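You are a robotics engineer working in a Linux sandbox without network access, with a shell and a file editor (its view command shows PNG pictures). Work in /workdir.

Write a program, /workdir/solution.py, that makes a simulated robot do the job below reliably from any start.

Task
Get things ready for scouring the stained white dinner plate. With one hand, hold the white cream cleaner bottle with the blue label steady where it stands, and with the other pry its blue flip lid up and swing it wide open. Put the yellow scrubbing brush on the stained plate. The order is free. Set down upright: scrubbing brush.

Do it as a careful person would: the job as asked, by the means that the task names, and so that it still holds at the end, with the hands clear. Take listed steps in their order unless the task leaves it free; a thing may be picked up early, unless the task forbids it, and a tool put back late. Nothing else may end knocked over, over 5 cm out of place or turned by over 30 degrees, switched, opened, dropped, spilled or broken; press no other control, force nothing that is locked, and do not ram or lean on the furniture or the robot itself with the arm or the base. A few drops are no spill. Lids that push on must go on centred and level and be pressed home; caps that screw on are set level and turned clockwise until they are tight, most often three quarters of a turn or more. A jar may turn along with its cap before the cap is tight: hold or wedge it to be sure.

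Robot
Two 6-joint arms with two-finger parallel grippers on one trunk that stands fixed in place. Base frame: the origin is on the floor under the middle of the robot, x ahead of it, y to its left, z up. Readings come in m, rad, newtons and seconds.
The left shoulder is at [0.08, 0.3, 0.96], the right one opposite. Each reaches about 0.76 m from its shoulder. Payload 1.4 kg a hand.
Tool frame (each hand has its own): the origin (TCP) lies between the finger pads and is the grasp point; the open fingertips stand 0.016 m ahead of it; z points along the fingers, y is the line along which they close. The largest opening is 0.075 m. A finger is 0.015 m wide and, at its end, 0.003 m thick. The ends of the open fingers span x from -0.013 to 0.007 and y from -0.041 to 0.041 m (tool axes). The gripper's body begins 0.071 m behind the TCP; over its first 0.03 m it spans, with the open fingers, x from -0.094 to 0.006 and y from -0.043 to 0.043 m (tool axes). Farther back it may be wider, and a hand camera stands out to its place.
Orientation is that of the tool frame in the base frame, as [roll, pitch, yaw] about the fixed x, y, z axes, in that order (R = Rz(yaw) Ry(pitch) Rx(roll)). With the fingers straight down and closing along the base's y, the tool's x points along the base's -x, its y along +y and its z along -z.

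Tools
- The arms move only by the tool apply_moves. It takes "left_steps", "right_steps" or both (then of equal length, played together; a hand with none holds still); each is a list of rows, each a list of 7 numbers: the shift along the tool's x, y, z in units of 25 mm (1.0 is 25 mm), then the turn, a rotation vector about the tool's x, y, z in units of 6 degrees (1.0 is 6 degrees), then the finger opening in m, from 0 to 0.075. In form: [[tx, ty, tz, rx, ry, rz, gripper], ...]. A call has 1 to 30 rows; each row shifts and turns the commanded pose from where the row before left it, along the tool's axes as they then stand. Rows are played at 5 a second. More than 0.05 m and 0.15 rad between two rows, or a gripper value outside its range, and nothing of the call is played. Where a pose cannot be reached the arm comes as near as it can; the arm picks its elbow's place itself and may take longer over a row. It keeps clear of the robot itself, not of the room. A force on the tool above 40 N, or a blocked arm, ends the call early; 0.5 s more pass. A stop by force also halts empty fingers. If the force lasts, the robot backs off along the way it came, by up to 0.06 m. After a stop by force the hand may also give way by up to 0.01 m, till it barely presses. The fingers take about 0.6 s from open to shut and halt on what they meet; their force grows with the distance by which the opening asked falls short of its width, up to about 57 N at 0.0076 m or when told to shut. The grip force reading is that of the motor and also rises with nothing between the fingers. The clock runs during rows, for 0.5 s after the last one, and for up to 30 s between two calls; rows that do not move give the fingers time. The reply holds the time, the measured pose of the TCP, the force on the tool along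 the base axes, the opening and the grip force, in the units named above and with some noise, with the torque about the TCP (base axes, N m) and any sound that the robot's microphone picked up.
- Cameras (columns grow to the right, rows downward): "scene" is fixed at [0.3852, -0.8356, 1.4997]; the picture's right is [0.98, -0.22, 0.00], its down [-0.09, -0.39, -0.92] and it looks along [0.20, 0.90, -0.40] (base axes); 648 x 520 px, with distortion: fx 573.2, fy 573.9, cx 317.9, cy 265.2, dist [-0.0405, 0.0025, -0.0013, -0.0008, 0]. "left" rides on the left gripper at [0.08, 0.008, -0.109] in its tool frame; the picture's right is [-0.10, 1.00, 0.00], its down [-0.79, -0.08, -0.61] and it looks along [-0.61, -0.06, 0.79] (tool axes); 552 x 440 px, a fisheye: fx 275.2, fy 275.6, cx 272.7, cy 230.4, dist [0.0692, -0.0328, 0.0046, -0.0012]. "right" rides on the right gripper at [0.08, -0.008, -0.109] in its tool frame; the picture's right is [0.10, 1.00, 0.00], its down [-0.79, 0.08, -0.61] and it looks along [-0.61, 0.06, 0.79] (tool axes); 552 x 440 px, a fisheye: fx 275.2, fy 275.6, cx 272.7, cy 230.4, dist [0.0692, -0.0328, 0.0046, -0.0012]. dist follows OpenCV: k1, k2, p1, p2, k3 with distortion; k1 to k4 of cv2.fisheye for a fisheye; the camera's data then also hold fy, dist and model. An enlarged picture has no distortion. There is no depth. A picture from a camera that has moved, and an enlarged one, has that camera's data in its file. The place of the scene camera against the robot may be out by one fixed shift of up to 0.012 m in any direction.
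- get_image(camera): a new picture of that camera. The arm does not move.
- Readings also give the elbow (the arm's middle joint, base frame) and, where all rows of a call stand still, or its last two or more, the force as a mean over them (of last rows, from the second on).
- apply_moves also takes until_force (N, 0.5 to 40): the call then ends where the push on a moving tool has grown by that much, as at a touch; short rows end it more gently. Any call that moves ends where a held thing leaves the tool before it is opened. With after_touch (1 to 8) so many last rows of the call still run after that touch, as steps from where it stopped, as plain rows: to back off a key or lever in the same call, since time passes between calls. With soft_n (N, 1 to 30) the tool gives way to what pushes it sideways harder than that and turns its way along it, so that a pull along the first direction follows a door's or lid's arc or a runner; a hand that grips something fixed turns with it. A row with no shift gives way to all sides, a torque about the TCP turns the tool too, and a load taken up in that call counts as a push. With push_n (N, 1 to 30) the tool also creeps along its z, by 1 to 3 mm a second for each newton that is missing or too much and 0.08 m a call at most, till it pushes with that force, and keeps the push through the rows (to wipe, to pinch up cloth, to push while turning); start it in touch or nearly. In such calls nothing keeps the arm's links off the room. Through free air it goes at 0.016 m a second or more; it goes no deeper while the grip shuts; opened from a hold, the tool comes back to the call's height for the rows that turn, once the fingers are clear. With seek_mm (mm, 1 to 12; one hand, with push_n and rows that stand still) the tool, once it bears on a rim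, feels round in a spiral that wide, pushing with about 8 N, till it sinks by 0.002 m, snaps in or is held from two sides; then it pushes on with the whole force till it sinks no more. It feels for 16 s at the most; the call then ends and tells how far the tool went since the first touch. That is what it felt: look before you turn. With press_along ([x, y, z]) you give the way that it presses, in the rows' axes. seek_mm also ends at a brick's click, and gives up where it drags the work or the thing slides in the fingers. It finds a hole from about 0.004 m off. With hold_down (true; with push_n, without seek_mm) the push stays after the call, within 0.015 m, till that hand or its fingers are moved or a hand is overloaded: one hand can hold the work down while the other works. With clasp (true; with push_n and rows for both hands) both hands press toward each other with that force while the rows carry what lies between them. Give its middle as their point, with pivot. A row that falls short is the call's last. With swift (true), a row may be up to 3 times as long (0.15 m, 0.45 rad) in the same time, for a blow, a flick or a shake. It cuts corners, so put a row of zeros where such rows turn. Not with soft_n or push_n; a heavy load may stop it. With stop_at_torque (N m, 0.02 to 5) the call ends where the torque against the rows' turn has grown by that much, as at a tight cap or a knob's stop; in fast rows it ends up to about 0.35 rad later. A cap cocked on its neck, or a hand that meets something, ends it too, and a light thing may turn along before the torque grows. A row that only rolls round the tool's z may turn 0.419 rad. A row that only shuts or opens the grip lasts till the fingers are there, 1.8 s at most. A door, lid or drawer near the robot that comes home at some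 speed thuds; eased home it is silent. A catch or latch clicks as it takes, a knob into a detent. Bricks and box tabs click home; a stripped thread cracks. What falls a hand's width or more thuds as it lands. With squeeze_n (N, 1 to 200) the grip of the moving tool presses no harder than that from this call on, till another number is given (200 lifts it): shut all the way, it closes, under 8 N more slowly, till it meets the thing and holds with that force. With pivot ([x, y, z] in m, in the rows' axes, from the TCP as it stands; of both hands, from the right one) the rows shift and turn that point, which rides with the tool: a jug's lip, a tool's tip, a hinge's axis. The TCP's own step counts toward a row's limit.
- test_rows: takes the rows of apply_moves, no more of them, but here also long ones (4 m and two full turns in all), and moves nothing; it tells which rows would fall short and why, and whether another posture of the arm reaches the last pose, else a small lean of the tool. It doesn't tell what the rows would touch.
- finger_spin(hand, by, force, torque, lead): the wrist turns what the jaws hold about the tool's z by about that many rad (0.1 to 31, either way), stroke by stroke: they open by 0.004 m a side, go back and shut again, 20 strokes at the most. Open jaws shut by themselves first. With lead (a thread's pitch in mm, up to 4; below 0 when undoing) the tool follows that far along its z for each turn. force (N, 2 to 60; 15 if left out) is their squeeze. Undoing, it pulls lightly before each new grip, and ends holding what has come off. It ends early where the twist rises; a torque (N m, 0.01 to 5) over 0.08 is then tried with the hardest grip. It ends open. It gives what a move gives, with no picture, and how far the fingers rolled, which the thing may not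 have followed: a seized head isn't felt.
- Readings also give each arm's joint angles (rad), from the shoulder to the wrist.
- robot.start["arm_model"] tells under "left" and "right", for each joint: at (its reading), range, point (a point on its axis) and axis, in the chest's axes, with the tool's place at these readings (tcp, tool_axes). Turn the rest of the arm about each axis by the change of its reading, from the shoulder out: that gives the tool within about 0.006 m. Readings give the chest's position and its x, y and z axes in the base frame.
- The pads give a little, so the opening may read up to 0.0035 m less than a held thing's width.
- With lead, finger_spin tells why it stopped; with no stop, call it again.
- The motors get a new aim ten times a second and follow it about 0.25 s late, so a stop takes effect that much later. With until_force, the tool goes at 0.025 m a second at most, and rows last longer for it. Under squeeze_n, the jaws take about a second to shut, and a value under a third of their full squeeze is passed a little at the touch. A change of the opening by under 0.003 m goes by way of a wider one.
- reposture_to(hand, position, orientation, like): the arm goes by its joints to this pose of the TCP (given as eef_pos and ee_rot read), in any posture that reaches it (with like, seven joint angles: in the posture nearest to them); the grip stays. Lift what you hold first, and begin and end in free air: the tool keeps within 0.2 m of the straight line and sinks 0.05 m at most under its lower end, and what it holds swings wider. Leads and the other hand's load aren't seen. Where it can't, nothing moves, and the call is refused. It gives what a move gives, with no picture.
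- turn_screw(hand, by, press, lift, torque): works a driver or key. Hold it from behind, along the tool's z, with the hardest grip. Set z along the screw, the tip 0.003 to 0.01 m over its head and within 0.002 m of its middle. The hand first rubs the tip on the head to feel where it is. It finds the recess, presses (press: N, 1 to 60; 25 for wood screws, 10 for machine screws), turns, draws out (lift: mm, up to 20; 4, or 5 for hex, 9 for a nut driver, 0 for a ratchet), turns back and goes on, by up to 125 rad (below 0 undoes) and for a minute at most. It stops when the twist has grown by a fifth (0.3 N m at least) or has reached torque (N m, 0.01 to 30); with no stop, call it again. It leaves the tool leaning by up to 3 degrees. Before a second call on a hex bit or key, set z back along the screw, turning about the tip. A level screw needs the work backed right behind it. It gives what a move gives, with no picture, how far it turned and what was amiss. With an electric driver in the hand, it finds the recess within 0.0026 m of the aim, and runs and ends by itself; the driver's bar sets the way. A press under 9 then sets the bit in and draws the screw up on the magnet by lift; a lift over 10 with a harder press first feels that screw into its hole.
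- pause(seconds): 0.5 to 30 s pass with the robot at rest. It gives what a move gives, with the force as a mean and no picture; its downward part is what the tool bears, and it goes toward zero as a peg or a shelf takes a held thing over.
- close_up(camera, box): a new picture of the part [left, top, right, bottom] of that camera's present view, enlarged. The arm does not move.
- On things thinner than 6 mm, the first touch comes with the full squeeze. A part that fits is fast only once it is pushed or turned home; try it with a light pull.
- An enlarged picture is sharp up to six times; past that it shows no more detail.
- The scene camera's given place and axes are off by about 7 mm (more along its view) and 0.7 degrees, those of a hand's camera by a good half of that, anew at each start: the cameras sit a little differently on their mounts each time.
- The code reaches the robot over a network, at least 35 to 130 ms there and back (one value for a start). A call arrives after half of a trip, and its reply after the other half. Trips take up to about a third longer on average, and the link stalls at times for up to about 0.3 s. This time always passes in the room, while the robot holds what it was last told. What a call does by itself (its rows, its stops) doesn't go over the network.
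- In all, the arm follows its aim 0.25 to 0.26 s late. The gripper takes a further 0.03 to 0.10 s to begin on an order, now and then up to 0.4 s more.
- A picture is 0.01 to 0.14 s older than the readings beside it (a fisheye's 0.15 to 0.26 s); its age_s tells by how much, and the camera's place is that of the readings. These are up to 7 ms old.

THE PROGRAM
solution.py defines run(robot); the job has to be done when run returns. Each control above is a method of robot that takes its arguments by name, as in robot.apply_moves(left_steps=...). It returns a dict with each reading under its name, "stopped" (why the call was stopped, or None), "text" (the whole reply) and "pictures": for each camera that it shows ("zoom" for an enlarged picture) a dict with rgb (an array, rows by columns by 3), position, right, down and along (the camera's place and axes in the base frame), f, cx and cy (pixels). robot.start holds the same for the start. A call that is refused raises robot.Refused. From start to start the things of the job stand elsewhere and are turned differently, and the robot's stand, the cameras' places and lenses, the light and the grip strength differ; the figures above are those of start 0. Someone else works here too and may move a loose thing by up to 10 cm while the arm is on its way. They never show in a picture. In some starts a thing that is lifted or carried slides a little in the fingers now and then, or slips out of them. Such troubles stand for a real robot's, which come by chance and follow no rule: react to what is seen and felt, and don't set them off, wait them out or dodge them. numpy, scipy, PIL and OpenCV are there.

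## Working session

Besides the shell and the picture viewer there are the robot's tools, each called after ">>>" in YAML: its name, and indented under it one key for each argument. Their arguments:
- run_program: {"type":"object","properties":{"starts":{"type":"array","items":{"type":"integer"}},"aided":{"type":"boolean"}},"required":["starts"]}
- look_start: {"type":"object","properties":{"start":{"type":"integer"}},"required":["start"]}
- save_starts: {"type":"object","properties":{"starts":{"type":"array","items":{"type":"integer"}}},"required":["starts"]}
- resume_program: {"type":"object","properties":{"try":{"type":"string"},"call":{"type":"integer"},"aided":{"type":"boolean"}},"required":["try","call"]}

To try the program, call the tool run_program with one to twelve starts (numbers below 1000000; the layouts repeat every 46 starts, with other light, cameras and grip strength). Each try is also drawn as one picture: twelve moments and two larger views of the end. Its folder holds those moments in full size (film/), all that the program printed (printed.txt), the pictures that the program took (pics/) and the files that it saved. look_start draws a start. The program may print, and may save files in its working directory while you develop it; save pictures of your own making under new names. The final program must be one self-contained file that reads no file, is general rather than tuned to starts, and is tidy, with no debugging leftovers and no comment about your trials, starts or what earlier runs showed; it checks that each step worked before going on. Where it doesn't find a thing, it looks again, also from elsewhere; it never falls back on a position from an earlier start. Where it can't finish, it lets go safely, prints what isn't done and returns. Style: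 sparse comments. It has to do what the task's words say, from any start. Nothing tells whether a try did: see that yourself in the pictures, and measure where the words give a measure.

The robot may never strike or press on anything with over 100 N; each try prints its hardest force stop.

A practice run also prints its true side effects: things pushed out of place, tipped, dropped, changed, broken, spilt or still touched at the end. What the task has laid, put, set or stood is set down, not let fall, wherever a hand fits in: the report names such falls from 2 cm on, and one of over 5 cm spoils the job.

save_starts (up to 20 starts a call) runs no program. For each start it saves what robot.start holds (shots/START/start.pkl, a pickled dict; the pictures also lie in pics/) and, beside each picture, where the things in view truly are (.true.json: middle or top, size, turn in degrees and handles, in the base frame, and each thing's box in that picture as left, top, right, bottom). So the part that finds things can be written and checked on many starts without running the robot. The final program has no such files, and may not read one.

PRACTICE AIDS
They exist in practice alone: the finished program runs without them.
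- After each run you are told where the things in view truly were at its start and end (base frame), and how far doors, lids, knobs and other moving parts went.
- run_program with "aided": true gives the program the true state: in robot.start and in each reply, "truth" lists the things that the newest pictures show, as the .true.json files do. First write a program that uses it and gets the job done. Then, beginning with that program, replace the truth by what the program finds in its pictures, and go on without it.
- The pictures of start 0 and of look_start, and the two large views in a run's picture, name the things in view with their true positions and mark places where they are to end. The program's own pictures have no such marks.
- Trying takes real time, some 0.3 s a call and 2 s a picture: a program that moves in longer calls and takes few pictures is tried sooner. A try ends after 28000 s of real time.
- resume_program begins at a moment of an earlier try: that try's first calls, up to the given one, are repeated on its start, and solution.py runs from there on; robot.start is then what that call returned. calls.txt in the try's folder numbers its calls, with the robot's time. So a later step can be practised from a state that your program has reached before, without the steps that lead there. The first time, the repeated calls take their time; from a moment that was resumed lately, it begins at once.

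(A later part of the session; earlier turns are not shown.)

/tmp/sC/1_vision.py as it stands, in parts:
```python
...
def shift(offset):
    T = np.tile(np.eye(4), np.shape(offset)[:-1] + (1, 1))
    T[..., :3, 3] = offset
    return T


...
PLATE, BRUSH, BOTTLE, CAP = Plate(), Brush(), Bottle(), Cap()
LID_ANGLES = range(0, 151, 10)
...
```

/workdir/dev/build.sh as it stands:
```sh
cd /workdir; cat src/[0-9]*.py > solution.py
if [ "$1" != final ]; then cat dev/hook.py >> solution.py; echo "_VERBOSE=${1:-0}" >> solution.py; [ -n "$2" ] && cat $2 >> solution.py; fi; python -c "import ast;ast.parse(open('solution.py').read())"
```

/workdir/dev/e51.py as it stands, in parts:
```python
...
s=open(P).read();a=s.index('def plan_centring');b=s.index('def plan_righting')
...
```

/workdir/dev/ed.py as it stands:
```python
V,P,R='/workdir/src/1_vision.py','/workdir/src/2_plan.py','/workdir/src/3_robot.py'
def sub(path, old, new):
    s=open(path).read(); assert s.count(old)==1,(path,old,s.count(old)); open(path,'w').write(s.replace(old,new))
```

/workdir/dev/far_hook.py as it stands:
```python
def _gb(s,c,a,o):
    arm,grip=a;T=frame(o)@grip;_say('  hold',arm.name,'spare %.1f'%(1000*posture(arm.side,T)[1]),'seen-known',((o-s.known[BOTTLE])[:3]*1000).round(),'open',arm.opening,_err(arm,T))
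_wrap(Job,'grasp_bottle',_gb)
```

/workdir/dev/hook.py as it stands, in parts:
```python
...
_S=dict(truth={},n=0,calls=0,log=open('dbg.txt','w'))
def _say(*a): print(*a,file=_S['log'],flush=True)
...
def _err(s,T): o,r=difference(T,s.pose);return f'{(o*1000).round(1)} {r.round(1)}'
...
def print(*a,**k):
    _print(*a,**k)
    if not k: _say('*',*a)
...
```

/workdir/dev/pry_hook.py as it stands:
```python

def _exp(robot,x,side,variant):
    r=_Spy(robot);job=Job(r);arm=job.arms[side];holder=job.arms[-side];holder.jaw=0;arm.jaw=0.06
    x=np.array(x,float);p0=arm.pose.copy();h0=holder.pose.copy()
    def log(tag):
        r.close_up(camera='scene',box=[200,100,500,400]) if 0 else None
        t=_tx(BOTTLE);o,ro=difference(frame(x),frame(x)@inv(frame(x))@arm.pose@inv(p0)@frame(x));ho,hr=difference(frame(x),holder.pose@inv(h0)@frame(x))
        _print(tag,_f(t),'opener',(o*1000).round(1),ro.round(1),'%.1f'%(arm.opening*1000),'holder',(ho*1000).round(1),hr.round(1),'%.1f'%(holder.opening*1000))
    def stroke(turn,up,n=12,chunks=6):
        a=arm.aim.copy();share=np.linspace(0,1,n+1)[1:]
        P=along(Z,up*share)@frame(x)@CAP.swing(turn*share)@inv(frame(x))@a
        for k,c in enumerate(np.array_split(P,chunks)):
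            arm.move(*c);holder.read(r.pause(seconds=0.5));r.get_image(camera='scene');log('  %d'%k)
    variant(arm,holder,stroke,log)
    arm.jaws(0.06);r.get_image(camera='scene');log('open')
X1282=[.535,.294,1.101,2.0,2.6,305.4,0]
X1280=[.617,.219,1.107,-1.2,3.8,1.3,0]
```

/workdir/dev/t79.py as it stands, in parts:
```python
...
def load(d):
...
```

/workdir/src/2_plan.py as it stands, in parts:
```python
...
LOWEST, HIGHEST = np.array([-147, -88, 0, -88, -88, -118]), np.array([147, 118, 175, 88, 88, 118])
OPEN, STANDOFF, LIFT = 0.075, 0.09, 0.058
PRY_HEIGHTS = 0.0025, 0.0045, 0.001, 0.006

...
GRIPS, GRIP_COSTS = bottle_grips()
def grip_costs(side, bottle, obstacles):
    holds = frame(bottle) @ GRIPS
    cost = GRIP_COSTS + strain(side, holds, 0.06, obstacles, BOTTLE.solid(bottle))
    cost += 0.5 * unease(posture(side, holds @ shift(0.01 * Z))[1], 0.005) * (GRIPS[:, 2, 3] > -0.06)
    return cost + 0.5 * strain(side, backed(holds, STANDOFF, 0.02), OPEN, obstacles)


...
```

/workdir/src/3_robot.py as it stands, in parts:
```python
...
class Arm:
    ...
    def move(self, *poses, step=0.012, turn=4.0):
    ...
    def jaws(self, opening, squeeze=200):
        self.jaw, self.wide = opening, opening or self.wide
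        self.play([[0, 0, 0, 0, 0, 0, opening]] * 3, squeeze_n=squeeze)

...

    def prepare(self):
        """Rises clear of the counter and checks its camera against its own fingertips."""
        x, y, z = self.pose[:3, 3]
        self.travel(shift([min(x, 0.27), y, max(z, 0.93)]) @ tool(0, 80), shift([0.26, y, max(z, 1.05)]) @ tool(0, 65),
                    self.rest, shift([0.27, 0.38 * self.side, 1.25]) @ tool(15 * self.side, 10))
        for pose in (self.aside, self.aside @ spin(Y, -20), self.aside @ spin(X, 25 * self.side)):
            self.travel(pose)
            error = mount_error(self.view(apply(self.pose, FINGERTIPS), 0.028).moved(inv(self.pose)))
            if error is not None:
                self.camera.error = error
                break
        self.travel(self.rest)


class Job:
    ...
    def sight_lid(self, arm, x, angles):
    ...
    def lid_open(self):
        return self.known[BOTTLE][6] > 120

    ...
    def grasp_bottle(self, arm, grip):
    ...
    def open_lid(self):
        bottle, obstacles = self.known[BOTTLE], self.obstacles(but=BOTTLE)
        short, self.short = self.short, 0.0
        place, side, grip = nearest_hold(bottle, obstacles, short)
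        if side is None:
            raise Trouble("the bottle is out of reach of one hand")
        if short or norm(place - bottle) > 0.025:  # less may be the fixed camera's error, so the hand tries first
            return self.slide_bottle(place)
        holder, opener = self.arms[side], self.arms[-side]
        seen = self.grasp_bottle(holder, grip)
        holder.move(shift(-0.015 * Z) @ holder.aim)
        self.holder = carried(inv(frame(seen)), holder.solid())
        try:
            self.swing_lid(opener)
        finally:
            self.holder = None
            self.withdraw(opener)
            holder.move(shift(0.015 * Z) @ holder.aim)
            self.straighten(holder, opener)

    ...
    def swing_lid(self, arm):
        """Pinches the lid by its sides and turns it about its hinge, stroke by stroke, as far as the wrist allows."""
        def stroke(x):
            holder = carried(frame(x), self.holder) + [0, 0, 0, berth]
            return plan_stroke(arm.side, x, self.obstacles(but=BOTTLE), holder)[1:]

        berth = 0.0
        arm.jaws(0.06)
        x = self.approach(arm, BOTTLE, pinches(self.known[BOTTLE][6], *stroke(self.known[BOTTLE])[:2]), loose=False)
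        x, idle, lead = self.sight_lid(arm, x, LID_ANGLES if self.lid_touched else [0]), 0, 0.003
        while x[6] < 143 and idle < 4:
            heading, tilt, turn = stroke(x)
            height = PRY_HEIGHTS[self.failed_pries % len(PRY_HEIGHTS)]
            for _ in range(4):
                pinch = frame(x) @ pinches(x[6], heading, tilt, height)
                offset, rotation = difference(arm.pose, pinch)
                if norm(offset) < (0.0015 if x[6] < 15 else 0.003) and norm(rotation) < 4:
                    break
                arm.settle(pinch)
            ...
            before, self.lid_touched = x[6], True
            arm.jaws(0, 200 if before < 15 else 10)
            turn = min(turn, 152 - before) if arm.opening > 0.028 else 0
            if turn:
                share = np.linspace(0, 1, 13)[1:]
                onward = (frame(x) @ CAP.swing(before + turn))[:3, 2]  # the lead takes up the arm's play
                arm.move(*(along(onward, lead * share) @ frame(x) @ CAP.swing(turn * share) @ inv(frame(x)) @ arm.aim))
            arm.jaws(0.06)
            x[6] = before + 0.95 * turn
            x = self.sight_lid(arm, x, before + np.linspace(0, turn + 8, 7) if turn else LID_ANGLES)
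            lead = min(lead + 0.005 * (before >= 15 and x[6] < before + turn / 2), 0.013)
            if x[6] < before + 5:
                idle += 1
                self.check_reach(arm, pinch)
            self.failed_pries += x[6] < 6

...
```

>>> resume_program:
  try: "071_start1282"
  call: 122
  aided: true

```text
start 1282: the program ran to its end; ended at 197 s after 21 calls; force stops 0; side effects: cream cleaner is still touched; picture: runs/072_start1282/film.png
truly, at the start (base frame, m): cream cleaner middle [0.533, 0.294, 1.003], turned -53.0 degrees; cream cleaner flip lid middle [0.533, 0.294, 1.11], turned to -0.0 degrees (shut 0.0, open 150.0); scrubbing brush middle [0.532, 0.098, 0.942], turned -137.0 degrees; dinner plate middle [0.718, -0.17, 0.912], turned -179.0 degrees; dishwasher power button middle [0.395, 0.18, 0.771], slid to -0.0 (shut 0.0, open 0.002); dishwasher start button middle [0.395, -0.16, 0.771], slid to -0.0 (shut 0.0, open 0.002); dishwasher program dial middle [0.386, 0.12, 0.777], turned to 0.0 degrees (shut 0.0, open 240.0); middle cupboard drawer middle [0.606, -0.486, 0.771], slid to 0.0 (shut 0.0, open 0.473)
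truly, at the end (base frame, m): cream cleaner middle [0.521, 0.29, 1.004], turned -53.0 degrees; cream cleaner flip lid middle [0.536, 0.302, 1.116], turned to 17.2 degrees (shut 0.0, open 150.0); scrubbing brush middle [0.716, -0.177, 0.948], turned -171.0 degrees; dinner plate middle [0.718, -0.17, 0.912], turned -179.0 degrees; dishwasher power button middle [0.395, 0.18, 0.771], slid to -0.0 (shut 0.0, open 0.002); dishwasher program dial middle [0.386, 0.12, 0.777], turned to 0.0 degrees (shut 0.0, open 240.0); pull nozzle middle [0.756, 0.594, 1.037], slid to -0.0 (shut 0.0, open 0.004); bottle cap middle [0.756, 0.594, 1.019], turned -135.0 degrees; washing-up liquid bottle middle [0.754, 0.594, 0.966], turned -135.0 degrees
truly, parts that move: cream cleaner flip lid turns from 0 (shut) to 150 (open) degrees: -0 at the start, -0 to 17.2 on the way, 17.2 at the end; dishwasher power button slides from 0 (shut) to 2 (open) mm: -0 at the start, -0 to -0 on the way, -0 at the end; dishwasher start button slides from 0 (shut) to 2 (open) mm: -0 at the start, -0 to -0 on the way, -0 at the end; dishwasher program dial turns from 0 (shut) to 240 (open) degrees: 0 at the start, 0 to 0 on the way, 0 at the end; middle cupboard drawer slides from 0 (shut) to 473 (open) mm: 0 at the start, 0 to 0 on the way, 0 at the end; pull nozzle slides from 0 (shut) to 4 (open) mm: -0 at the start, -0 to -0 on the way, -0 at the end
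  0 [530 292 1106|2.0 0.0 -53.0|0] opener [-0.9  1.3  1.1] [-4.8  1.1  0.3] 39.2 holder [-0.4 -0.6  1. ] [0.3 0.1 0.1] 57.3
  1 [527 290 1106|5.0 0.0 -53.0|1] opener [-2.4  2.8  1.9] [-10.8   1.6   0.2] 39.2 holder [-0.5 -1.1  2.2] [ 0.5  0.1 -0. ] 56.8
  2 [523 288 1106|9.0 0.0 -53.0|2] opener [-2.4  4.6  2.6] [-16.7   2.1   0.3] 39.2 holder [-1.  -1.5  2.9] [0.7 0.1 0.3] 56.2
  3 [523 288 1106|9.0 0.0 -53.0|8] opener [-2.4  4.   4.8] [-22.9   2.1  -0.1] 39.2 holder [-1.2 -1.7  2.9] [0.7 0.1 0.3] 56.0
  4 [523 288 1106|9.0 0.0 -53.0|14] opener [-3.3  4.8  7.8] [-28.9   1.9  -0.3] 39.2 holder [-1.5 -1.9  2.9] [ 0.8 -0.   0.5] 55.8
  5 [520 291 1106|9.0 0.0 -52.0|17] opener [-10.3   2.1   8.8] [-31.8   0.4  -0. ] 39.2 holder [-5.1 -3.6  3.3] [ 1.  -0.3  1.3] 55.2
open [521 290 1106|9.0 0.0 -53.0|17] opener [-12.2 -10.6   5.5] [-35.    0.5  -0.2] 60.2 holder [-5.1 -3.6  3.3] [ 1.  -0.3  1.3] 55.2
```

```bash
cd /workdir && cat > dev/v.py <<'EOF'
def _v(arm,holder,stroke,log):
    arm.jaws(0,200);stroke(0,0.03)
def run(robot): _exp(robot,X1282,1,_v)
EOF
cat dev/pry_hook.py dev/v.py > dev/x_hook.py; bash dev/build.sh 0 dev/x_hook.py
```

```text
(no output)
```

>>> resume_program:
  try: "071_start1282"
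  call: 122
  aided: true

```text
start 1282: the program ran to its end; ended at 196 s after 21 calls; force stops 0; side effects: cream cleaner is still touched; picture: runs/073_start1282/film.png
truly, at the start (base frame, m): cream cleaner middle [0.533, 0.294, 1.003], turned -53.0 degrees; cream cleaner flip lid middle [0.533, 0.294, 1.11], turned to -0.0 degrees (shut 0.0, open 150.0); scrubbing brush middle [0.532, 0.098, 0.942], turned -137.0 degrees; dinner plate middle [0.718, -0.17, 0.912], turned -179.0 degrees; dishwasher power button middle [0.395, 0.18, 0.771], slid to -0.0 (shut 0.0, open 0.002); dishwasher start button middle [0.395, -0.16, 0.771], slid to -0.0 (shut 0.0, open 0.002); dishwasher program dial middle [0.386, 0.12, 0.777], turned to 0.0 degrees (shut 0.0, open 240.0); middle cupboard drawer middle [0.606, -0.486, 0.771], slid to 0.0 (shut 0.0, open 0.473)
truly, at the end (base frame, m): cream cleaner middle [0.525, 0.299, 1.003], turned -53.0 degrees; cream cleaner flip lid middle [0.527, 0.298, 1.111], turned to -0.0 degrees (shut 0.0, open 150.0); scrubbing brush middle [0.716, -0.177, 0.948], turned -171.0 degrees; dinner plate middle [0.718, -0.17, 0.912], turned -179.0 degrees; pull nozzle middle [0.756, 0.594, 1.037], slid to -0.0 (shut 0.0, open 0.004); bottle cap middle [0.756, 0.594, 1.019], turned -135.0 degrees; washing-up liquid bottle middle [0.754, 0.594, 0.966], turned -135.0 degrees
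truly, parts that move: cream cleaner flip lid turns from 0 (shut) to 150 (open) degrees: -0 at the start, -0 to 0.4 on the way, -0 at the end; dishwasher power button slides from 0 (shut) to 2 (open) mm: -0 at the start, -0 to -0 on the way, -0 at the end; dishwasher start button slides from 0 (shut) to 2 (open) mm: -0 at the start, -0 to -0 on the way, -0 at the end; dishwasher program dial turns from 0 (shut) to 240 (open) degrees: 0 at the start, 0 to 0 on the way, 0 at the end; middle cupboard drawer slides from 0 (shut) to 473 (open) mm: 0 at the start, 0 to 0 on the way, 0 at the end; pull nozzle slides from 0 (shut) to 4 (open) mm: -0 at the start, -0 to -0 on the way, -0 at the end
  0 [533 294 1106|0.0 0.0 -54.0|0] opener [-0.2  0.   0.3] [ 0.  -0.1 -0. ] 39.2 holder [ 0.  -0.   0.1] [ 0.  0. -0.] 57.9
  1 [531 294 1106|0.0 0.0 -53.0|0] opener [-0.5 -0.8  0.8] [-0.7  0.3  0.1] 39.2 holder [-0.5 -0.3  0.2] [ 0.  0. -0.] 57.9
  2 [530 295 1106|0.0 0.0 -53.0|0] opener [-1.4 -1.4  1. ] [-1.4  0.9  0.3] 39.2 holder [-1.1 -0.8  0.1] [0.2 0.  0.2] 57.8
  3 [529 296 1106|0.0 0.0 -53.0|0] opener [-1.7 -1.7  1.2] [-2.3  1.5  0.4] 39.2 holder [-1.4 -0.8  0.2] [0.2 0.  0.2] 57.8
  4 [528 296 1106|1.0 0.0 -53.0|0] opener [-3.  -2.2  1.5] [-2.8  2.   0.6] 39.0 holder [-2.1 -1.   0.5] [0.2 0.1 0.3] 57.4
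  5 [525 298 1106|2.0 0.0 -53.0|0] opener [-5.2 -2.9  2. ] [-3.5  2.6  0.7] 39.2 holder [-4.1 -1.9  0.8] [0.3 0.2 0.5] 57.1
open [525 299 1106|1.0 0.0 -53.0|-0] opener [-3.6 -0.8 17. ] [-1.8  1.1  0.6] 60.2 holder [-4.1 -1.9  0.8] [0.3 0.2 0.5] 57.1
```

```bash
cd /workdir && cat > dev/v.py <<'EOF'
def _v(arm,holder,stroke,log):
    for k in range(3):
        holder.move(shift(-0.012*Z)@holder.aim);holder.robot.get_image(camera='scene');log('press %s'%_S['right'])
    arm.jaws(0,200);stroke(36,0.003)
def run(robot): _exp(robot,X1282,1,_v)
EOF
cat dev/pry_hook.py dev/v.py > dev/x_hook.py; bash dev/build.sh 0 dev/x_hook.py
```

```text
(no output)
```

>>> resume_program:
  try: "071_start1282"
  call: 122
  aided: true

```text
start 1282: the program ran to its end; ended at 199 s after 27 calls; force stops 0; side effects: cream cleaner is still touched; picture: runs/074_start1282/film.png
truly, at the start (base frame, m): cream cleaner middle [0.533, 0.294, 1.003], turned -53.0 degrees; cream cleaner flip lid middle [0.533, 0.294, 1.11], turned to -0.0 degrees (shut 0.0, open 150.0); scrubbing brush middle [0.532, 0.098, 0.942], turned -137.0 degrees; dinner plate middle [0.718, -0.17, 0.912], turned -179.0 degrees; dishwasher power button middle [0.395, 0.18, 0.771], slid to -0.0 (shut 0.0, open 0.002); dishwasher start button middle [0.395, -0.16, 0.771], slid to -0.0 (shut 0.0, open 0.002); dishwasher program dial middle [0.386, 0.12, 0.777], turned to 0.0 degrees (shut 0.0, open 240.0); middle cupboard drawer middle [0.606, -0.486, 0.771], slid to 0.0 (shut 0.0, open 0.473)
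truly, at the end (base frame, m): cream cleaner middle [0.525, 0.294, 1.003], turned -53.0 degrees; cream cleaner flip lid middle [0.524, 0.293, 1.122], turned to 32.9 degrees (shut 0.0, open 150.0); scrubbing brush middle [0.716, -0.177, 0.948], turned -171.0 degrees; dinner plate middle [0.718, -0.17, 0.912], turned -179.0 degrees; pull nozzle middle [0.756, 0.594, 1.037], slid to -0.0 (shut 0.0, open 0.004); bottle cap middle [0.756, 0.594, 1.019], turned -135.0 degrees; washing-up liquid bottle middle [0.754, 0.594, 0.966], turned -135.0 degrees
truly, parts that move: cream cleaner flip lid turns from 0 (shut) to 150 (open) degrees: -0 at the start, -0 to 32.9 on the way, 32.9 at the end; dishwasher power button slides from 0 (shut) to 2 (open) mm: -0 at the start, -0 to -0 on the way, -0 at the end; dishwasher start button slides from 0 (shut) to 2 (open) mm: -0 at the start, -0 to -0 on the way, -0 at the end; dishwasher program dial turns from 0 (shut) to 240 (open) degrees: 0 at the start, 0 to 0 on the way, 0 at the end; middle cupboard drawer slides from 0 (shut) to 473 (open) mm: 0 at the start, 0 to 0 on the way, 0 at the end; pull nozzle slides from 0 (shut) to 4 (open) mm: -0 at the start, -0 to -0 on the way, -0 at the end
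press [-3.6, -3.9, 3.1] [532 293 1106|1.0 0.0 -54.0|-0] opener [-0. -0.  0.] [-0.  0.  0.] 60.0 holder [ 2.1 -2.  -0.8] [ 1.2  0.4 -0.1] 57.9
press [-3.1, -3.8, 3.6] [531 291 1106|2.0 0.0 -54.0|-0] opener [-0. -0.  0.] [-0.  0.  0.] 60.0 holder [ 0.8 -6.1 -1. ] [2.8 0.7 0.2] 57.9
press [-5.2, -5.9, 4.2] [530 290 1106|3.0 0.0 -54.0|-0] opener [-0. -0.  0.] [-0.  0.  0.] 60.0 holder [ 1.7 -9.1 -1.4] [4.5 1.2 0.2] 57.8
  0 [530 291 1106|3.0 0.0 -53.0|5] opener [ 4.1 -2.6  2.1] [-5.4 -0.4 -0.8] 38.4 holder [ 1.  -9.7 -0.6] [4.7 1.1 0.4] 57.0
  1 [530 290 1106|3.0 0.0 -53.0|12] opener [ 4.3 -2.7  4.2] [-12.   -0.3  -1.1] 38.4 holder [ 1.2 -9.7 -0.6] [4.8 1.1 0.3] 57.0
  2 [530 290 1106|3.0 0.0 -53.0|18] opener [ 4.  -2.8  6.2] [-18.3  -0.4  -1.1] 38.4 holder [ 1.5 -9.8 -0.4] [4.8 1.1 0.3] 57.0
  3 [530 290 1106|3.0 0.0 -53.0|24] opener [ 5.1 -2.6  8.6] [-24.4  -0.3  -1.4] 38.4 holder [ 1.9 -9.8 -0.1] [4.8 1.2 0.3] 56.8
  4 [530 290 1106|3.0 0.0 -54.0|30] opener [ 5.3 -2.3 10.7] [-30.1  -0.4  -1.5] 38.4 holder [ 2.  -9.8 -0. ] [4.8 1.2 0.2] 56.6
  5 [525 294 1106|3.0 0.0 -53.0|33] opener [-3.  -5.9 11.4] [-33.3  -1.8  -1.2] 38.4 holder [ -2.7 -11.5  -0.4] [5.  0.6 1. ] 56.3
open [525 294 1106|3.0 0.0 -53.0|33] opener [-10.  -16.3   8.3] [-35.8  -0.2  -0.7] 60.5 holder [ -2.7 -11.5  -0.4] [5.  0.6 1. ] 56.3
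```

```bash
cd /workdir && ls runs/074_start1282 runs/074_start1282/film runs/074_start1282/pics | head -70; cat runs/074_start1282/dbg.txt; python - <<'EOF'
import pickle,numpy as np
np.set_printoptions(suppress=True,precision=1,linewidth=200)
for n,a,p,j in pickle.load(open('runs/074_start1282/q.pkl','rb')): print(n,a,p-a)
EOF
```

```text
runs/074_start1282:
calls.txt
dbg.txt
film
film.png
pics
printed.txt
q.pkl
solution.py

runs/074_start1282/film:
00_180s.png
01_181s.png
02_182s.png
03_183s.png
04_187s.png
05_189s.png
06_191s.png
07_193s.png
08_195s.png
09_197s.png
10_199s.png
11_199s.png

runs/074_start1282/pics:
149_zoom.json
149_zoom.png
151_scene.json
151_scene.png
153_scene.json
153_scene.png
155_scene.json
155_scene.png
159_scene.json
159_scene.png
162_scene.json
162_scene.png
165_scene.json
165_scene.png
168_scene.json
168_scene.png
171_scene.json
171_scene.png
174_scene.json
174_scene.png
176_scene.json
176_scene.png
  c7 jaws left (0, 200) 0.0384 [-0.3 -3.8 -0.4] [ 0.9  0.  -0.1]
1 [ 49.5  72.4  41.7 -50.1   5.6   3.4] [-0.1 -0.7  0.1 -0.5 -0.1  0. ]
1 [ 49.5  73.5  42.3 -51.8   5.6   3.4] [ 0.1 -1.4  0.3 -1.8 -0.  -0. ]
1 [ 49.5  74.7  42.7 -53.4   5.6   3.4] [ 0.1 -1.9  0.3 -3.  -0.2 -0. ]
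2 [-1.5  7.  83.6 32.3  3.3 -4.1] [-0.5 -0.6  1.3 -1.5 -0.3  0.2]
2 [-0.2 11.7 74.  42.1  0.5 -6.5] [-0.3 -0.2  0.7 -0.7 -0.8  0.1]
2 [ 1.1 17.4 63.  52.3 -2.4 -8.5] [-0.2 -0.2  0.8 -0.6 -1.1 -0. ]
2 [  2.4  24.6  49.5  63.5  -5.4 -10.1] [-0.3 -0.1  0.7 -0.5 -1.2  0.1]
2 [  3.7  34.1  31.5  76.9  -8.5 -11.5] [-0.5  0.2  0.3 -0.7 -1.1  0.3]
2 [  5.1  36.   27.4  84.1 -11.7 -12.3] [-0.3 -0.3  1.1 -4.  -0.5  0.1]
```

View /workdir/runs/074_start1282/film.png

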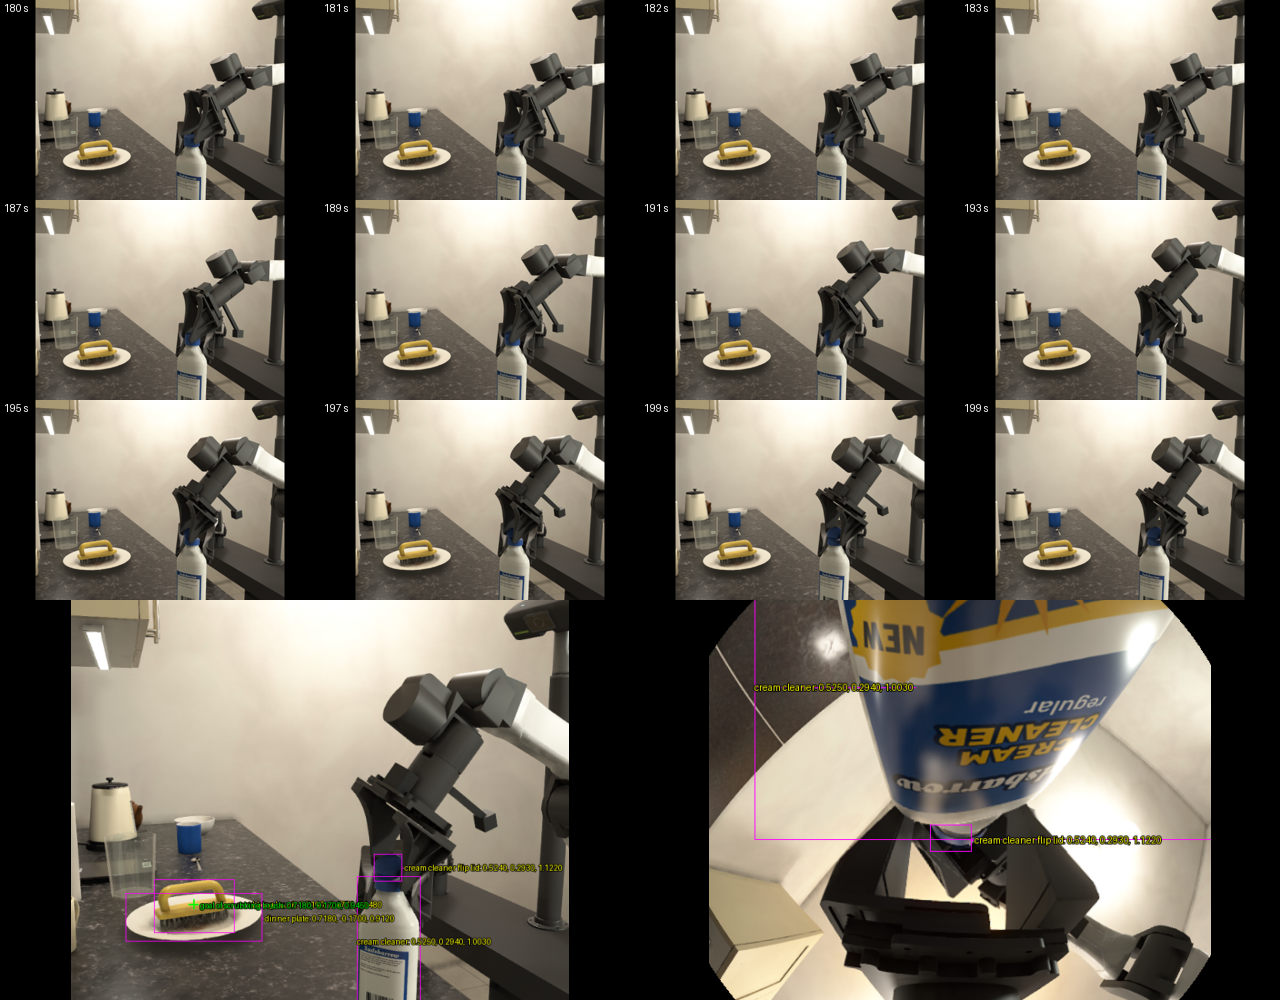

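```bash
cd /workdir && cat > dev/v.py <<'EOF'
def _v(arm,holder,stroke,log):
    start=holder.pose
    for k in range(3):
        holder.move(shift(-0.012*Z)@start@inv(holder.pose)@holder.aim);holder.robot.get_image(camera='scene');log('press %s'%_S['right'])
    arm.jaws(0,200);stroke(24,0.003,8,4)
def run(robot): _exp(robot,X1282 if robot.start['time']>178 and robot.start['left_eef_pos'][1]>0.27 else X1280,1,_v)
EOF
cat dev/pry_hook.py dev/v.py > dev/x_hook.py; bash dev/build.sh 0 dev/x_hook.py
```

```text
(no output)
```

>>> resume_program:
  try: "071_start1282"
  call: 122
  aided: true

```text
start 1282: the program ran to its end; ended at 195 s after 21 calls; force stops 0; side effects: cream cleaner is still touched; picture: runs/075_start1282/film.png
truly, at the start (base frame, m): cream cleaner middle [0.533, 0.294, 1.003], turned -53.0 degrees; cream cleaner flip lid middle [0.533, 0.294, 1.11], turned to -0.0 degrees (shut 0.0, open 150.0); scrubbing brush middle [0.532, 0.098, 0.942], turned -137.0 degrees; dinner plate middle [0.718, -0.17, 0.912], turned -179.0 degrees; dishwasher power button middle [0.395, 0.18, 0.771], slid to -0.0 (shut 0.0, open 0.002); dishwasher start button middle [0.395, -0.16, 0.771], slid to -0.0 (shut 0.0, open 0.002); dishwasher program dial middle [0.386, 0.12, 0.777], turned to 0.0 degrees (shut 0.0, open 240.0); middle cupboard drawer middle [0.606, -0.486, 0.771], slid to 0.0 (shut 0.0, open 0.473)
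truly, at the end (base frame, m): cream cleaner middle [0.532, 0.292, 1.003], turned -53.0 degrees; cream cleaner flip lid middle [0.533, 0.291, 1.118], turned to 22.7 degrees (shut 0.0, open 150.0); scrubbing brush middle [0.716, -0.177, 0.948], turned -171.0 degrees; dinner plate middle [0.718, -0.17, 0.912], turned -179.0 degrees; pull nozzle middle [0.756, 0.594, 1.037], slid to -0.0 (shut 0.0, open 0.004); bottle cap middle [0.756, 0.594, 1.019], turned -135.0 degrees; washing-up liquid bottle middle [0.754, 0.594, 0.966], turned -135.0 degrees
truly, parts that move: cream cleaner flip lid turns from 0 (shut) to 150 (open) degrees: -0 at the start, -0 to 22.7 on the way, 22.7 at the end; dishwasher power button slides from 0 (shut) to 2 (open) mm: -0 at the start, -0 to -0 on the way, -0 at the end; dishwasher start button slides from 0 (shut) to 2 (open) mm: -0 at the start, -0 to -0 on the way, -0 at the end; dishwasher program dial turns from 0 (shut) to 240 (open) degrees: 0 at the start, 0 to 0 on the way, 0 at the end; middle cupboard drawer slides from 0 (shut) to 473 (open) mm: 0 at the start, 0 to 0 on the way, 0 at the end; pull nozzle slides from 0 (shut) to 4 (open) mm: -0 at the start, -0 to -0 on the way, -0 at the end
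press [4.0, 4.3, 1.8] [532 292 1106|1.0 0.0 -54.0|-0] opener [-0. -0.  0.] [-0.  0.  0.] 60.0 holder [ 0.7 -3.  -0.2] [ 1.3  0.4 -0. ] 57.9
press [-4.6, -5.9, 4.0] [531 292 1106|1.0 0.0 -54.0|-0] opener [-0. -0.  0.] [-0.  0.  0.] 60.0 holder [ 0.8 -3.5 -1.2] [ 1.6  0.4 -0. ] 57.9
press [-5.8, -6.6, 3.7] [531 292 1106|1.0 0.0 -53.0|-0] opener [-0. -0.  0.] [-0.  0.  0.] 60.0 holder [ 0.4 -3.7 -1.6] [1.9 0.4 0.2] 57.9
  0 [531 292 1106|1.0 0.0 -53.0|4] opener [ 1.5 -0.6  2.1] [-5.1  0.3 -0.3] 38.9 holder [ 0.3 -3.8 -1.4] [1.8 0.4 0.3] 57.8
  1 [531 292 1106|1.0 0.0 -53.0|10] opener [ 1.3 -1.1  4.3] [-11.7   0.2  -0.7] 38.9 holder [ 0.3 -3.8 -1.4] [1.8 0.5 0.4] 57.8
  2 [531 292 1106|1.0 0.0 -53.0|16] opener [ 1.2 -1.   6.6] [-17.8   0.1  -0.9] 38.9 holder [ 0.3 -3.8 -1.3] [1.8 0.5 0.4] 57.8
  3 [532 292 1106|1.0 0.0 -53.0|23] opener [ 2.  -0.8  9.7] [-24.1   0.2  -1.1] 38.9 holder [ 0.6 -3.8 -0.9] [1.9 0.6 0.3] 57.4
open [532 292 1106|1.0 0.0 -53.0|23] opener [ 0.9  0.4 13. ] [-23.6   0.2  -0.7] 59.8 holder [ 0.6 -3.8 -0.9] [1.9 0.6 0.3] 57.4
```

>>> resume_program:
  try: "071_start1280"
  call: 125
  aided: true

```text
start 1280: the program ran to its end; ended at 217 s after 21 calls; force stops 0; side effects: cream cleaner is still touched; picture: runs/076_start1280/film.png
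truly, at the start (base frame, m): cream cleaner middle [0.627, 0.216, 1.003], turned 0.0 degrees; cream cleaner flip lid middle [0.627, 0.216, 1.11], turned to -0.0 degrees (shut 0.0, open 150.0); scrubbing brush middle [0.476, 0.078, 0.942], turned -124.0 degrees; dinner plate middle [0.752, 0.024, 0.912], turned 169.0 degrees; dishwasher power button middle [0.445, 0.28, 0.771], slid to -0.0 (shut 0.0, open 0.002); dishwasher program dial middle [0.436, 0.22, 0.777], turned to 0.0 degrees (shut 0.0, open 240.0); dishwasher start button middle [0.445, -0.06, 0.771], slid to -0.0 (shut 0.0, open 0.002); middle cupboard drawer middle [0.656, -0.386, 0.771], slid to 0.0 (shut 0.0, open 0.473)
truly, at the end (base frame, m): cream cleaner middle [0.626, 0.208, 1.003], turned 2.0 degrees; cream cleaner flip lid middle [0.626, 0.213, 1.116], turned to 14.9 degrees (shut 0.0, open 150.0); scrubbing brush middle [0.749, 0.027, 0.948], turned -179.0 degrees; dinner plate middle [0.752, 0.024, 0.912], turned 169.0 degrees; dishwasher program dial middle [0.436, 0.22, 0.777], turned to 0.0 degrees (shut 0.0, open 240.0); dishwasher power button middle [0.445, 0.28, 0.771], slid to -0.0 (shut 0.0, open 0.002); fork middle [0.9, 0.447, 0.911], turned -10.0 degrees; dishwasher start button middle [0.445, -0.06, 0.771], slid to -0.0 (shut 0.0, open 0.002)
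truly, parts that move: cream cleaner flip lid turns from 0 (shut) to 150 (open) degrees: -0 at the start, -0 to 14.9 on the way, 14.9 at the end; dishwasher power button slides from 0 (shut) to 2 (open) mm: -0 at the start, -0 to -0 on the way, -0 at the end; dishwasher program dial turns from 0 (shut) to 240 (open) degrees: 0 at the start, 0 to 0 on the way, 0 at the end; dishwasher start button slides from 0 (shut) to 2 (open) mm: -0 at the start, -0 to -0 on the way, -0 at the end; middle cupboard drawer slides from 0 (shut) to 473 (open) mm: 0 at the start, 0 to 0 on the way, 0 at the end
press [-6.7, -6.5, 2.9] [625 215 1106|1.0 0.0 1.0|-0] opener [ 0. -0.  0.] [-0.  0. -0.] 59.9 holder [-2.2 -1.  -1. ] [ 0.8 -0.8  0. ] 49.3
press [-6.2, -5.2, 4.0] [625 215 1106|1.0 0.0 1.0|-0] opener [ 0. -0.  0.] [-0.  0. -0.] 59.9 holder [-2.1 -1.8 -1.2] [ 0.9 -1.   0.1] 49.3
press [1.1, 1.3, 3.5] [624 215 1106|1.0 0.0 1.0|-0] opener [ 0. -0.  0.] [-0.  0. -0.] 59.9 holder [-2.7 -2.  -1.6] [ 1.2 -1.3  0.3] 49.3
  0 [626 211 1106|0.0 0.0 1.0|1] opener [ 2.9 -0.7 -0.4] [-4.9 -0.9 -0.4] 39.2 holder [-0.9 -4.9 -1.1] [ 1.7 -1.3 -0.5] 48.4
  1 [626 208 1106|2.0 0.0 1.0|4] opener [ 4.1 -1.3  0.6] [-11.   -1.1  -0.5] 39.2 holder [-0.2 -5.9 -0.5] [ 1.8 -1.4 -0.6] 47.9
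  2 [626 208 1106|2.0 0.0 1.0|9] opener [ 2.9 -0.2  1.1] [-16.6  -0.6   0.1] 39.5 holder [-1.2 -5.5 -0.4] [ 1.7 -1.6 -0.4] 47.9
  3 [626 208 1106|2.0 0.0 2.0|15] opener [2.3 0.3 2. ] [-22.8   0.3   0.2] 39.8 holder [-1.6 -5.2 -0.5] [ 1.6 -1.7 -0.2] 47.6
open [626 208 1106|2.0 0.0 2.0|15] opener [ 1.1 -0.4  5.1] [-23.6   0.6   0.1] 59.9 holder [-1.6 -5.2 -0.5] [ 1.6 -1.7 -0.2] 47.6
```

```bash
cd /workdir && cp -r src src_v7c && python - <<'EOF'
import sys;sys.path.insert(0,'dev')
from ed import *
sub(R,'''    def prepare(self):''','''    def press(self, steps):
        """Presses what the hand holds onto the counter, making up for how the arm gives way."""
        start = self.pose
        for _ in range(steps):
            self.move(shift(-0.012 * Z) @ start @ inv(self.pose) @ self.aim)

    def prepare(self):''')
sub(R,'''        seen = self.grasp_bottle(holder, grip)
        holder.move(shift(-0.015 * Z) @ holder.aim)
''','''        seen, relaxed = self.grasp_bottle(holder, grip), holder.aim
        holder.press(4 if grip[2, 3] > SHOULDER else 2)  # held by its shoulder, only its foot keeps it from tipping
''')
sub(R,'''            holder.move(shift(0.015 * Z) @ holder.aim)
''','''            holder.move(relaxed)
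''')
sub(P,'''OPEN, STANDOFF, LIFT = 0.075, 0.09, 0.058
''','''OPEN, STANDOFF, LIFT, SHOULDER = 0.075, 0.09, 0.058, -0.06
''')
sub(P,'''(GRIPS[:, 2, 3] > -0.06)''','''(GRIPS[:, 2, 3] > SHOULDER)''')
sub(R,'''        berth = 0.0
        arm.jaws(0.06)''','''        berth, lead, idle, aimed = 0.0, 0.003, 0, 0
        arm.jaws(0.06)''')
sub(R,'''        x, idle, lead = self.sight_lid(arm, x, LID_ANGLES if self.lid_touched else [0]), 0, 0.003
        while x[6] < 143 and idle < 4:''','''        x = self.sight_lid(arm, x, LID_ANGLES if self.lid_touched else [0])
        while (x[6] < 143 or aimed < 150) and idle < 4:''')
sub(R,'''            x[6] = before + 0.95 * turn
''','''            x[6], aimed = before + 0.95 * turn, before + turn
''')
sub(R,'''return self.known[BOTTLE][6] > 120''','''return self.known[BOTTLE][6] > 130''')
EOF
grep -n "turn = min" -A8 src/3_robot.py
cat >> dev/far_hook.py <<'EOF'
_op=Arm.press
def _press(s,n):
    p=s.pose;f=_S.get(s.name);_op(s,n);_say('  press',s.name,n,_err(s,p),'F',f,_S.get(s.name),'stretch',((s.bias@s.aim-s.pose)[:3,3]*1000).round())
Arm.press=_press
EOF
bash dev/build.sh 0 dev/far_hook.py
```

```text
442:            turn = min(turn, 152 - before) if arm.opening > 0.028 else 0
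443-            if turn:
444-                share = np.linspace(0, 1, 13)[1:]
445-                onward = (frame(x) @ CAP.swing(before + turn))[:3, 2]  # the lead takes up the arm's play
446-                arm.move(*(along(onward, lead * share) @ frame(x) @ CAP.swing(turn * share) @ inv(frame(x)) @ arm.aim))
447-            arm.jaws(0.06)
448-            x[6], aimed = before + 0.95 * turn, before + turn
449-            x = self.sight_lid(arm, x, before + np.linspace(0, turn + 8, 7) if turn else LID_ANGLES)
450-            lead = min(lead + 0.005 * (before >= 15 and x[6] < before + turn / 2), 0.013)
```

```bash
cd /workdir && python - <<'EOF'
import sys;sys.path.insert(0,'dev')
from ed import *
sub(R,'''        seen, relaxed = self.grasp_bottle(holder, grip), holder.aim
''','''        seen = self.grasp_bottle(holder, grip)
        relaxed = holder.aim
''')
EOF
bash dev/build.sh 0 dev/far_hook.py; cat dev/lay.py | head -20; python dev/lay.py 2>/dev/null | head -50
```

```text
import json,numpy as np
LAY={}
for s in range(46):
    T={}
    for c in('scene','left','right'):
        for t in json.load(open(f'/workdir/shots/{s}/pics/000_{c}.true.json'))['things']: T.setdefault(t['name'],t)
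    LAY[s]=T
def wrap(a): return (a+180)%360-180
if __name__=='__main__':
  for s,T in LAY.items():
    b=T['cream cleaner'];c=np.array(b['centre']);psi=wrap(b['yaw']-90)
    o=f'{s:2d} B({c[0]:.2f},{c[1]:5.2f}) psi{psi:5.0f}'
    for n,g in(('L',1),('R',-1)):
        d=c[:2]-[0.06,0.3*g];a=np.degrees(np.arctan2(d[1],d[0]));o+=f' {n} d{np.hypot(*d):.2f} r{a:4.0f} al{wrap(a-psi-180):5.0f}'
    r=T['scrubbing brush'];p=T['dinner plate']
    o+=f" br({r['centre'][0]:.2f},{r['centre'][1]:5.2f}) {r['yaw']:4.0f} pl({p['centre'][0]:.2f},{p['centre'][1]:5.2f}) dR{np.hypot(p['centre'][0]-.06,p['centre'][1]+.3):.2f}"
    print(o)
 0 B(0.46, 0.20) psi -173 L d0.41 r -14 al  -21 R d0.64 r  51 al   44 br(0.48,-0.12)   72 pl(0.72,-0.10) dR0.69
 1 B(0.50, 0.10) psi  -64 L d0.48 r -25 al -141 R d0.59 r  42 al  -74 br(0.56,-0.09)   33 pl(0.82,-0.23) dR0.76
 2 B(0.59, 0.16) psi  -19 L d0.55 r -14 al -175 R d0.71 r  41 al -120 br(0.55,-0.14)  -46 pl(0.82,-0.18) dR0.77
 3 B(0.50, 0.05) psi  -67 L d0.50 r -30 al -143 R d0.56 r  39 al  -74 br(0.43,-0.13)  -58 pl(0.72,-0.08) dR0.70
 4 B(0.60, 0.10) psi  -72 L d0.58 r -20 al -128 R d0.67 r  36 al  -72 br(0.51,-0.07)   43 pl(0.77,-0.27) dR0.71
 5 B(0.52, 0.21) psi   -4 L d0.47 r -11 al  173 R d0.69 r  48 al -128 br(0.51,-0.08) -138 pl(0.82,-0.19) dR0.77
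 6 B(0.56, 0.15) psi   79 L d0.53 r -16 al   85 R d0.68 r  42 al  143 br(0.47, 0.02) -153 pl(0.72,-0.09) dR0.69
 7 B(0.62, 0.14) psi -133 L d0.58 r -16 al  -63 R d0.71 r  38 al   -9 br(0.56,-0.06)  -62 pl(0.81,-0.11) dR0.77
 8 B(0.56, 0.15) psi -145 L d0.53 r -17 al  -52 R d0.67 r  42 al    7 br(0.39,-0.14)  -96 pl(0.67,-0.16) dR0.62
 9 B(0.52, 0.17) psi -165 L d0.48 r -16 al  -31 R d0.65 r  46 al   31 br(0.40,-0.15)   75 pl(0.69,-0.25) dR0.63
10 B(0.60, 0.14) psi  -79 L d0.57 r -17 al -118 R d0.69 r  39 al  -62 br(0.63,-0.17)   87 pl(0.82,-0.18) dR0.77
11 B(0.43, 0.22) psi   21 L d0.38 r -13 al  146 R d0.63 r  54 al -147 br(0.47, 0.05) -178 pl(0.74,-0.01) dR0.74
12 B(0.61, 0.20) psi   -6 L d0.56 r -10 al  176 R d0.74 r  42 al -132 br(0.51,-0.13) -144 pl(0.82,-0.20) dR0.77
13 B(0.50, 0.20) psi -166 L d0.45 r -13 al  -27 R d0.67 r  49 al   35 br(0.53, 0.04)  -24 pl(0.77,-0.01) dR0.77
14 B(0.59, 0.20) psi  125 L d0.54 r -11 al   44 R d0.72 r  43 al   98 br(0.51,-0.11)   85 pl(0.79,-0.17) dR0.74
15 B(0.53, 0.03) psi    0 L d0.54 r -30 al  150 R d0.57 r  35 al -145 br(0.51,-0.22)  141 pl(0.75,-0.20) dR0.70
16 B(0.47, 0.07) psi   47 L d0.47 r -29 al  104 R d0.56 r  42 al  175 br(0.56,-0.13)  -66 pl(0.77,-0.12) dR0.73
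17 B(0.46, 0.11) psi -121 L d0.44 r -26 al  -85 R d0.57 r  46 al  -13 br(0.54,-0.14)  -45 pl(0.77,-0.23) dR0.71
18 B(0.39, 0.28) psi    8 L d0.33 r  -3 al  169 R d0.67 r  60 al -128 br(0.43, 0.16) -180 pl(0.75,-0.03) dR0.74
19 B(0.41, 0.12) psi  -77 L d0.39 r -27 al -130 R d0.55 r  51 al  -52 br(0.53,-0.02) -173 pl(0.77,-0.16) dR0.72
20 B(0.60, 0.04) psi   20 L d0.60 r -26 al  134 R d0.64 r  32 al -168 br(0.47,-0.02)  101 pl(0.82,-0.19) dR0.77
21 B(0.56, 0.11) psi   61 L d0.53 r -21 al   98 R d0.65 r  39 al  158 br(0.55,-0.15) -144 pl(0.82,-0.12) dR0.78
22 B(0.49, 0.20) psi  -41 L d0.44 r -13 al -152 R d0.66 r  49 al  -90 br(0.51,-0.08) -122 pl(0.82,-0.18) dR0.77
23 B(0.53, 0.28) psi  158 L d0.47 r  -2 al   20 R d0.75 r  51 al   73 br(0.50, 0.03)  -25 pl(0.77,-0.09) dR0.74
24 B(0.52, 0.17) psi  -14 L d0.47 r -16 al  178 R d0.66 r  46 al -120 br(0.58,-0.04)   41 pl(0.82,-0.16) dR0.77
25 B(0.62, 0.21) psi   -6 L d0.57 r  -9 al  177 R d0.76 r  42 al -132 br(0.62,-0.10)   89 pl(0.82,-0.16) dR0.77
26 B(0.58, 0.14) psi  -41 L d0.55 r -17 al -156 R d0.69 r  40 al  -99 br(0.55,-0.14)  103 pl(0.82,-0.18) dR0.77
27 B(0.63, 0.27) psi -152 L d0.57 r  -3 al  -31 R d0.81 r  45 al   17 br(0.57,-0.04)  -93 pl(0.80,-0.08) dR0.77
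28 B(0.53, 0.10) psi  167 L d0.51 r -23 al  -10 R d0.61 r  40 al   53 br(0.58,-0.11)   13 pl(0.82,-0.15) dR0.77
29 B(0.52, 0.08) psi -111 L d0.51 r -26 al  -95 R d0.60 r  40 al  -29 br(0.38,-0.19)  170 pl(0.66,-0.29) dR0.60
30 B(0.50, 0.10) psi  -93 L d0.49 r -24 al -111 R d0.60 r  42 al  -45 br(0.50,-0.09)   -3 pl(0.74,-0.13) dR0.70
31 B(0.54, 0.25) psi  -51 L d0.48 r  -6 al -135 R d0.73 r  49 al  -80 br(0.52,-0.01)   85 pl(0.75,-0.15) dR0.71
32 B(0.49, 0.04) psi   36 L d0.50 r -31 al  113 R d0.55 r  39 al -177 br(0.48,-0.28)  121 pl(0.76,-0.28) dR0.70
33 B(0.53, 0.28) psi -115 L d0.47 r  -2 al  -67 R d0.75 r  51 al  -14 br(0.51,-0.15)  130 pl(0.75,-0.09) dR0.72
34 B(0.59, 0.04) psi -120 L d0.59 r -27 al  -87 R d0.63 r  32 al  -28 br(0.58,-0.19)  -98 pl(0.77,-0.17) dR0.72
35 B(0.62,-0.01) psi -100 L d0.63 r -29 al -109 R d0.63 r  28 al  -52 br(0.49,-0.23)  -72 pl(0.77,-0.29) dR0.71
36 B(0.59, 0.17) psi  -22 L d0.54 r -14 al -172 R d0.71 r  42 al -116 br(0.45,-0.00)   24 pl(0.77,-0.01) dR0.77
37 B(0.49,-0.07) psi  -67 L d0.56 r -40 al -153 R d0.49 r  29 al  -84 br(0.59,-0.30)   88 pl(0.79,-0.27) dR0.73
38 B(0.63, 0.22) psi  -90 L d0.57 r  -8 al  -98 R d0.77 r  42 al  -48 br(0.48, 0.08) -124 pl(0.75, 0.02) dR0.76
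39 B(0.43, 0.15) psi  -30 L d0.40 r -22 al -172 R d0.59 r  50 al -100 br(0.55,-0.14) -105 pl(0.77,-0.19) dR0.72
40 B(0.53, 0.29) psi -143 L d0.47 r  -1 al  -38 R d0.76 r  51 al   14 br(0.53, 0.10) -137 pl(0.72,-0.17) dR0.67
41 B(0.60, 0.12) psi  -45 L d0.57 r -18 al -153 R d0.69 r  38 al  -97 br(0.61,-0.19)   96 pl(0.81,-0.15) dR0.76
42 B(0.64,-0.12) psi -137 L d0.71 r -36 al  -79 R d0.61 r  17 al  -26 br(0.47,-0.34)   32 pl(0.62,-0.61) dR0.64
43 B(0.59, 0.18) psi  -76 L d0.54 r -13 al -117 R d0.71 r  42 al  -62 br(0.50,-0.23)   55 pl(0.78,-0.22) dR0.73
44 B(0.51, 0.14) psi  161 L d0.48 r -19 al   -0 R d0.63 r  44 al   63 br(0.55,-0.19) -100 pl(0.80,-0.33) dR0.74
45 B(0.55, 0.06) psi   57 L d0.55 r -26 al   97 R d0.61 r  36 al  159 br(0.56,-0.25)  151 pl(0.81,-0.17) dR0.76
```

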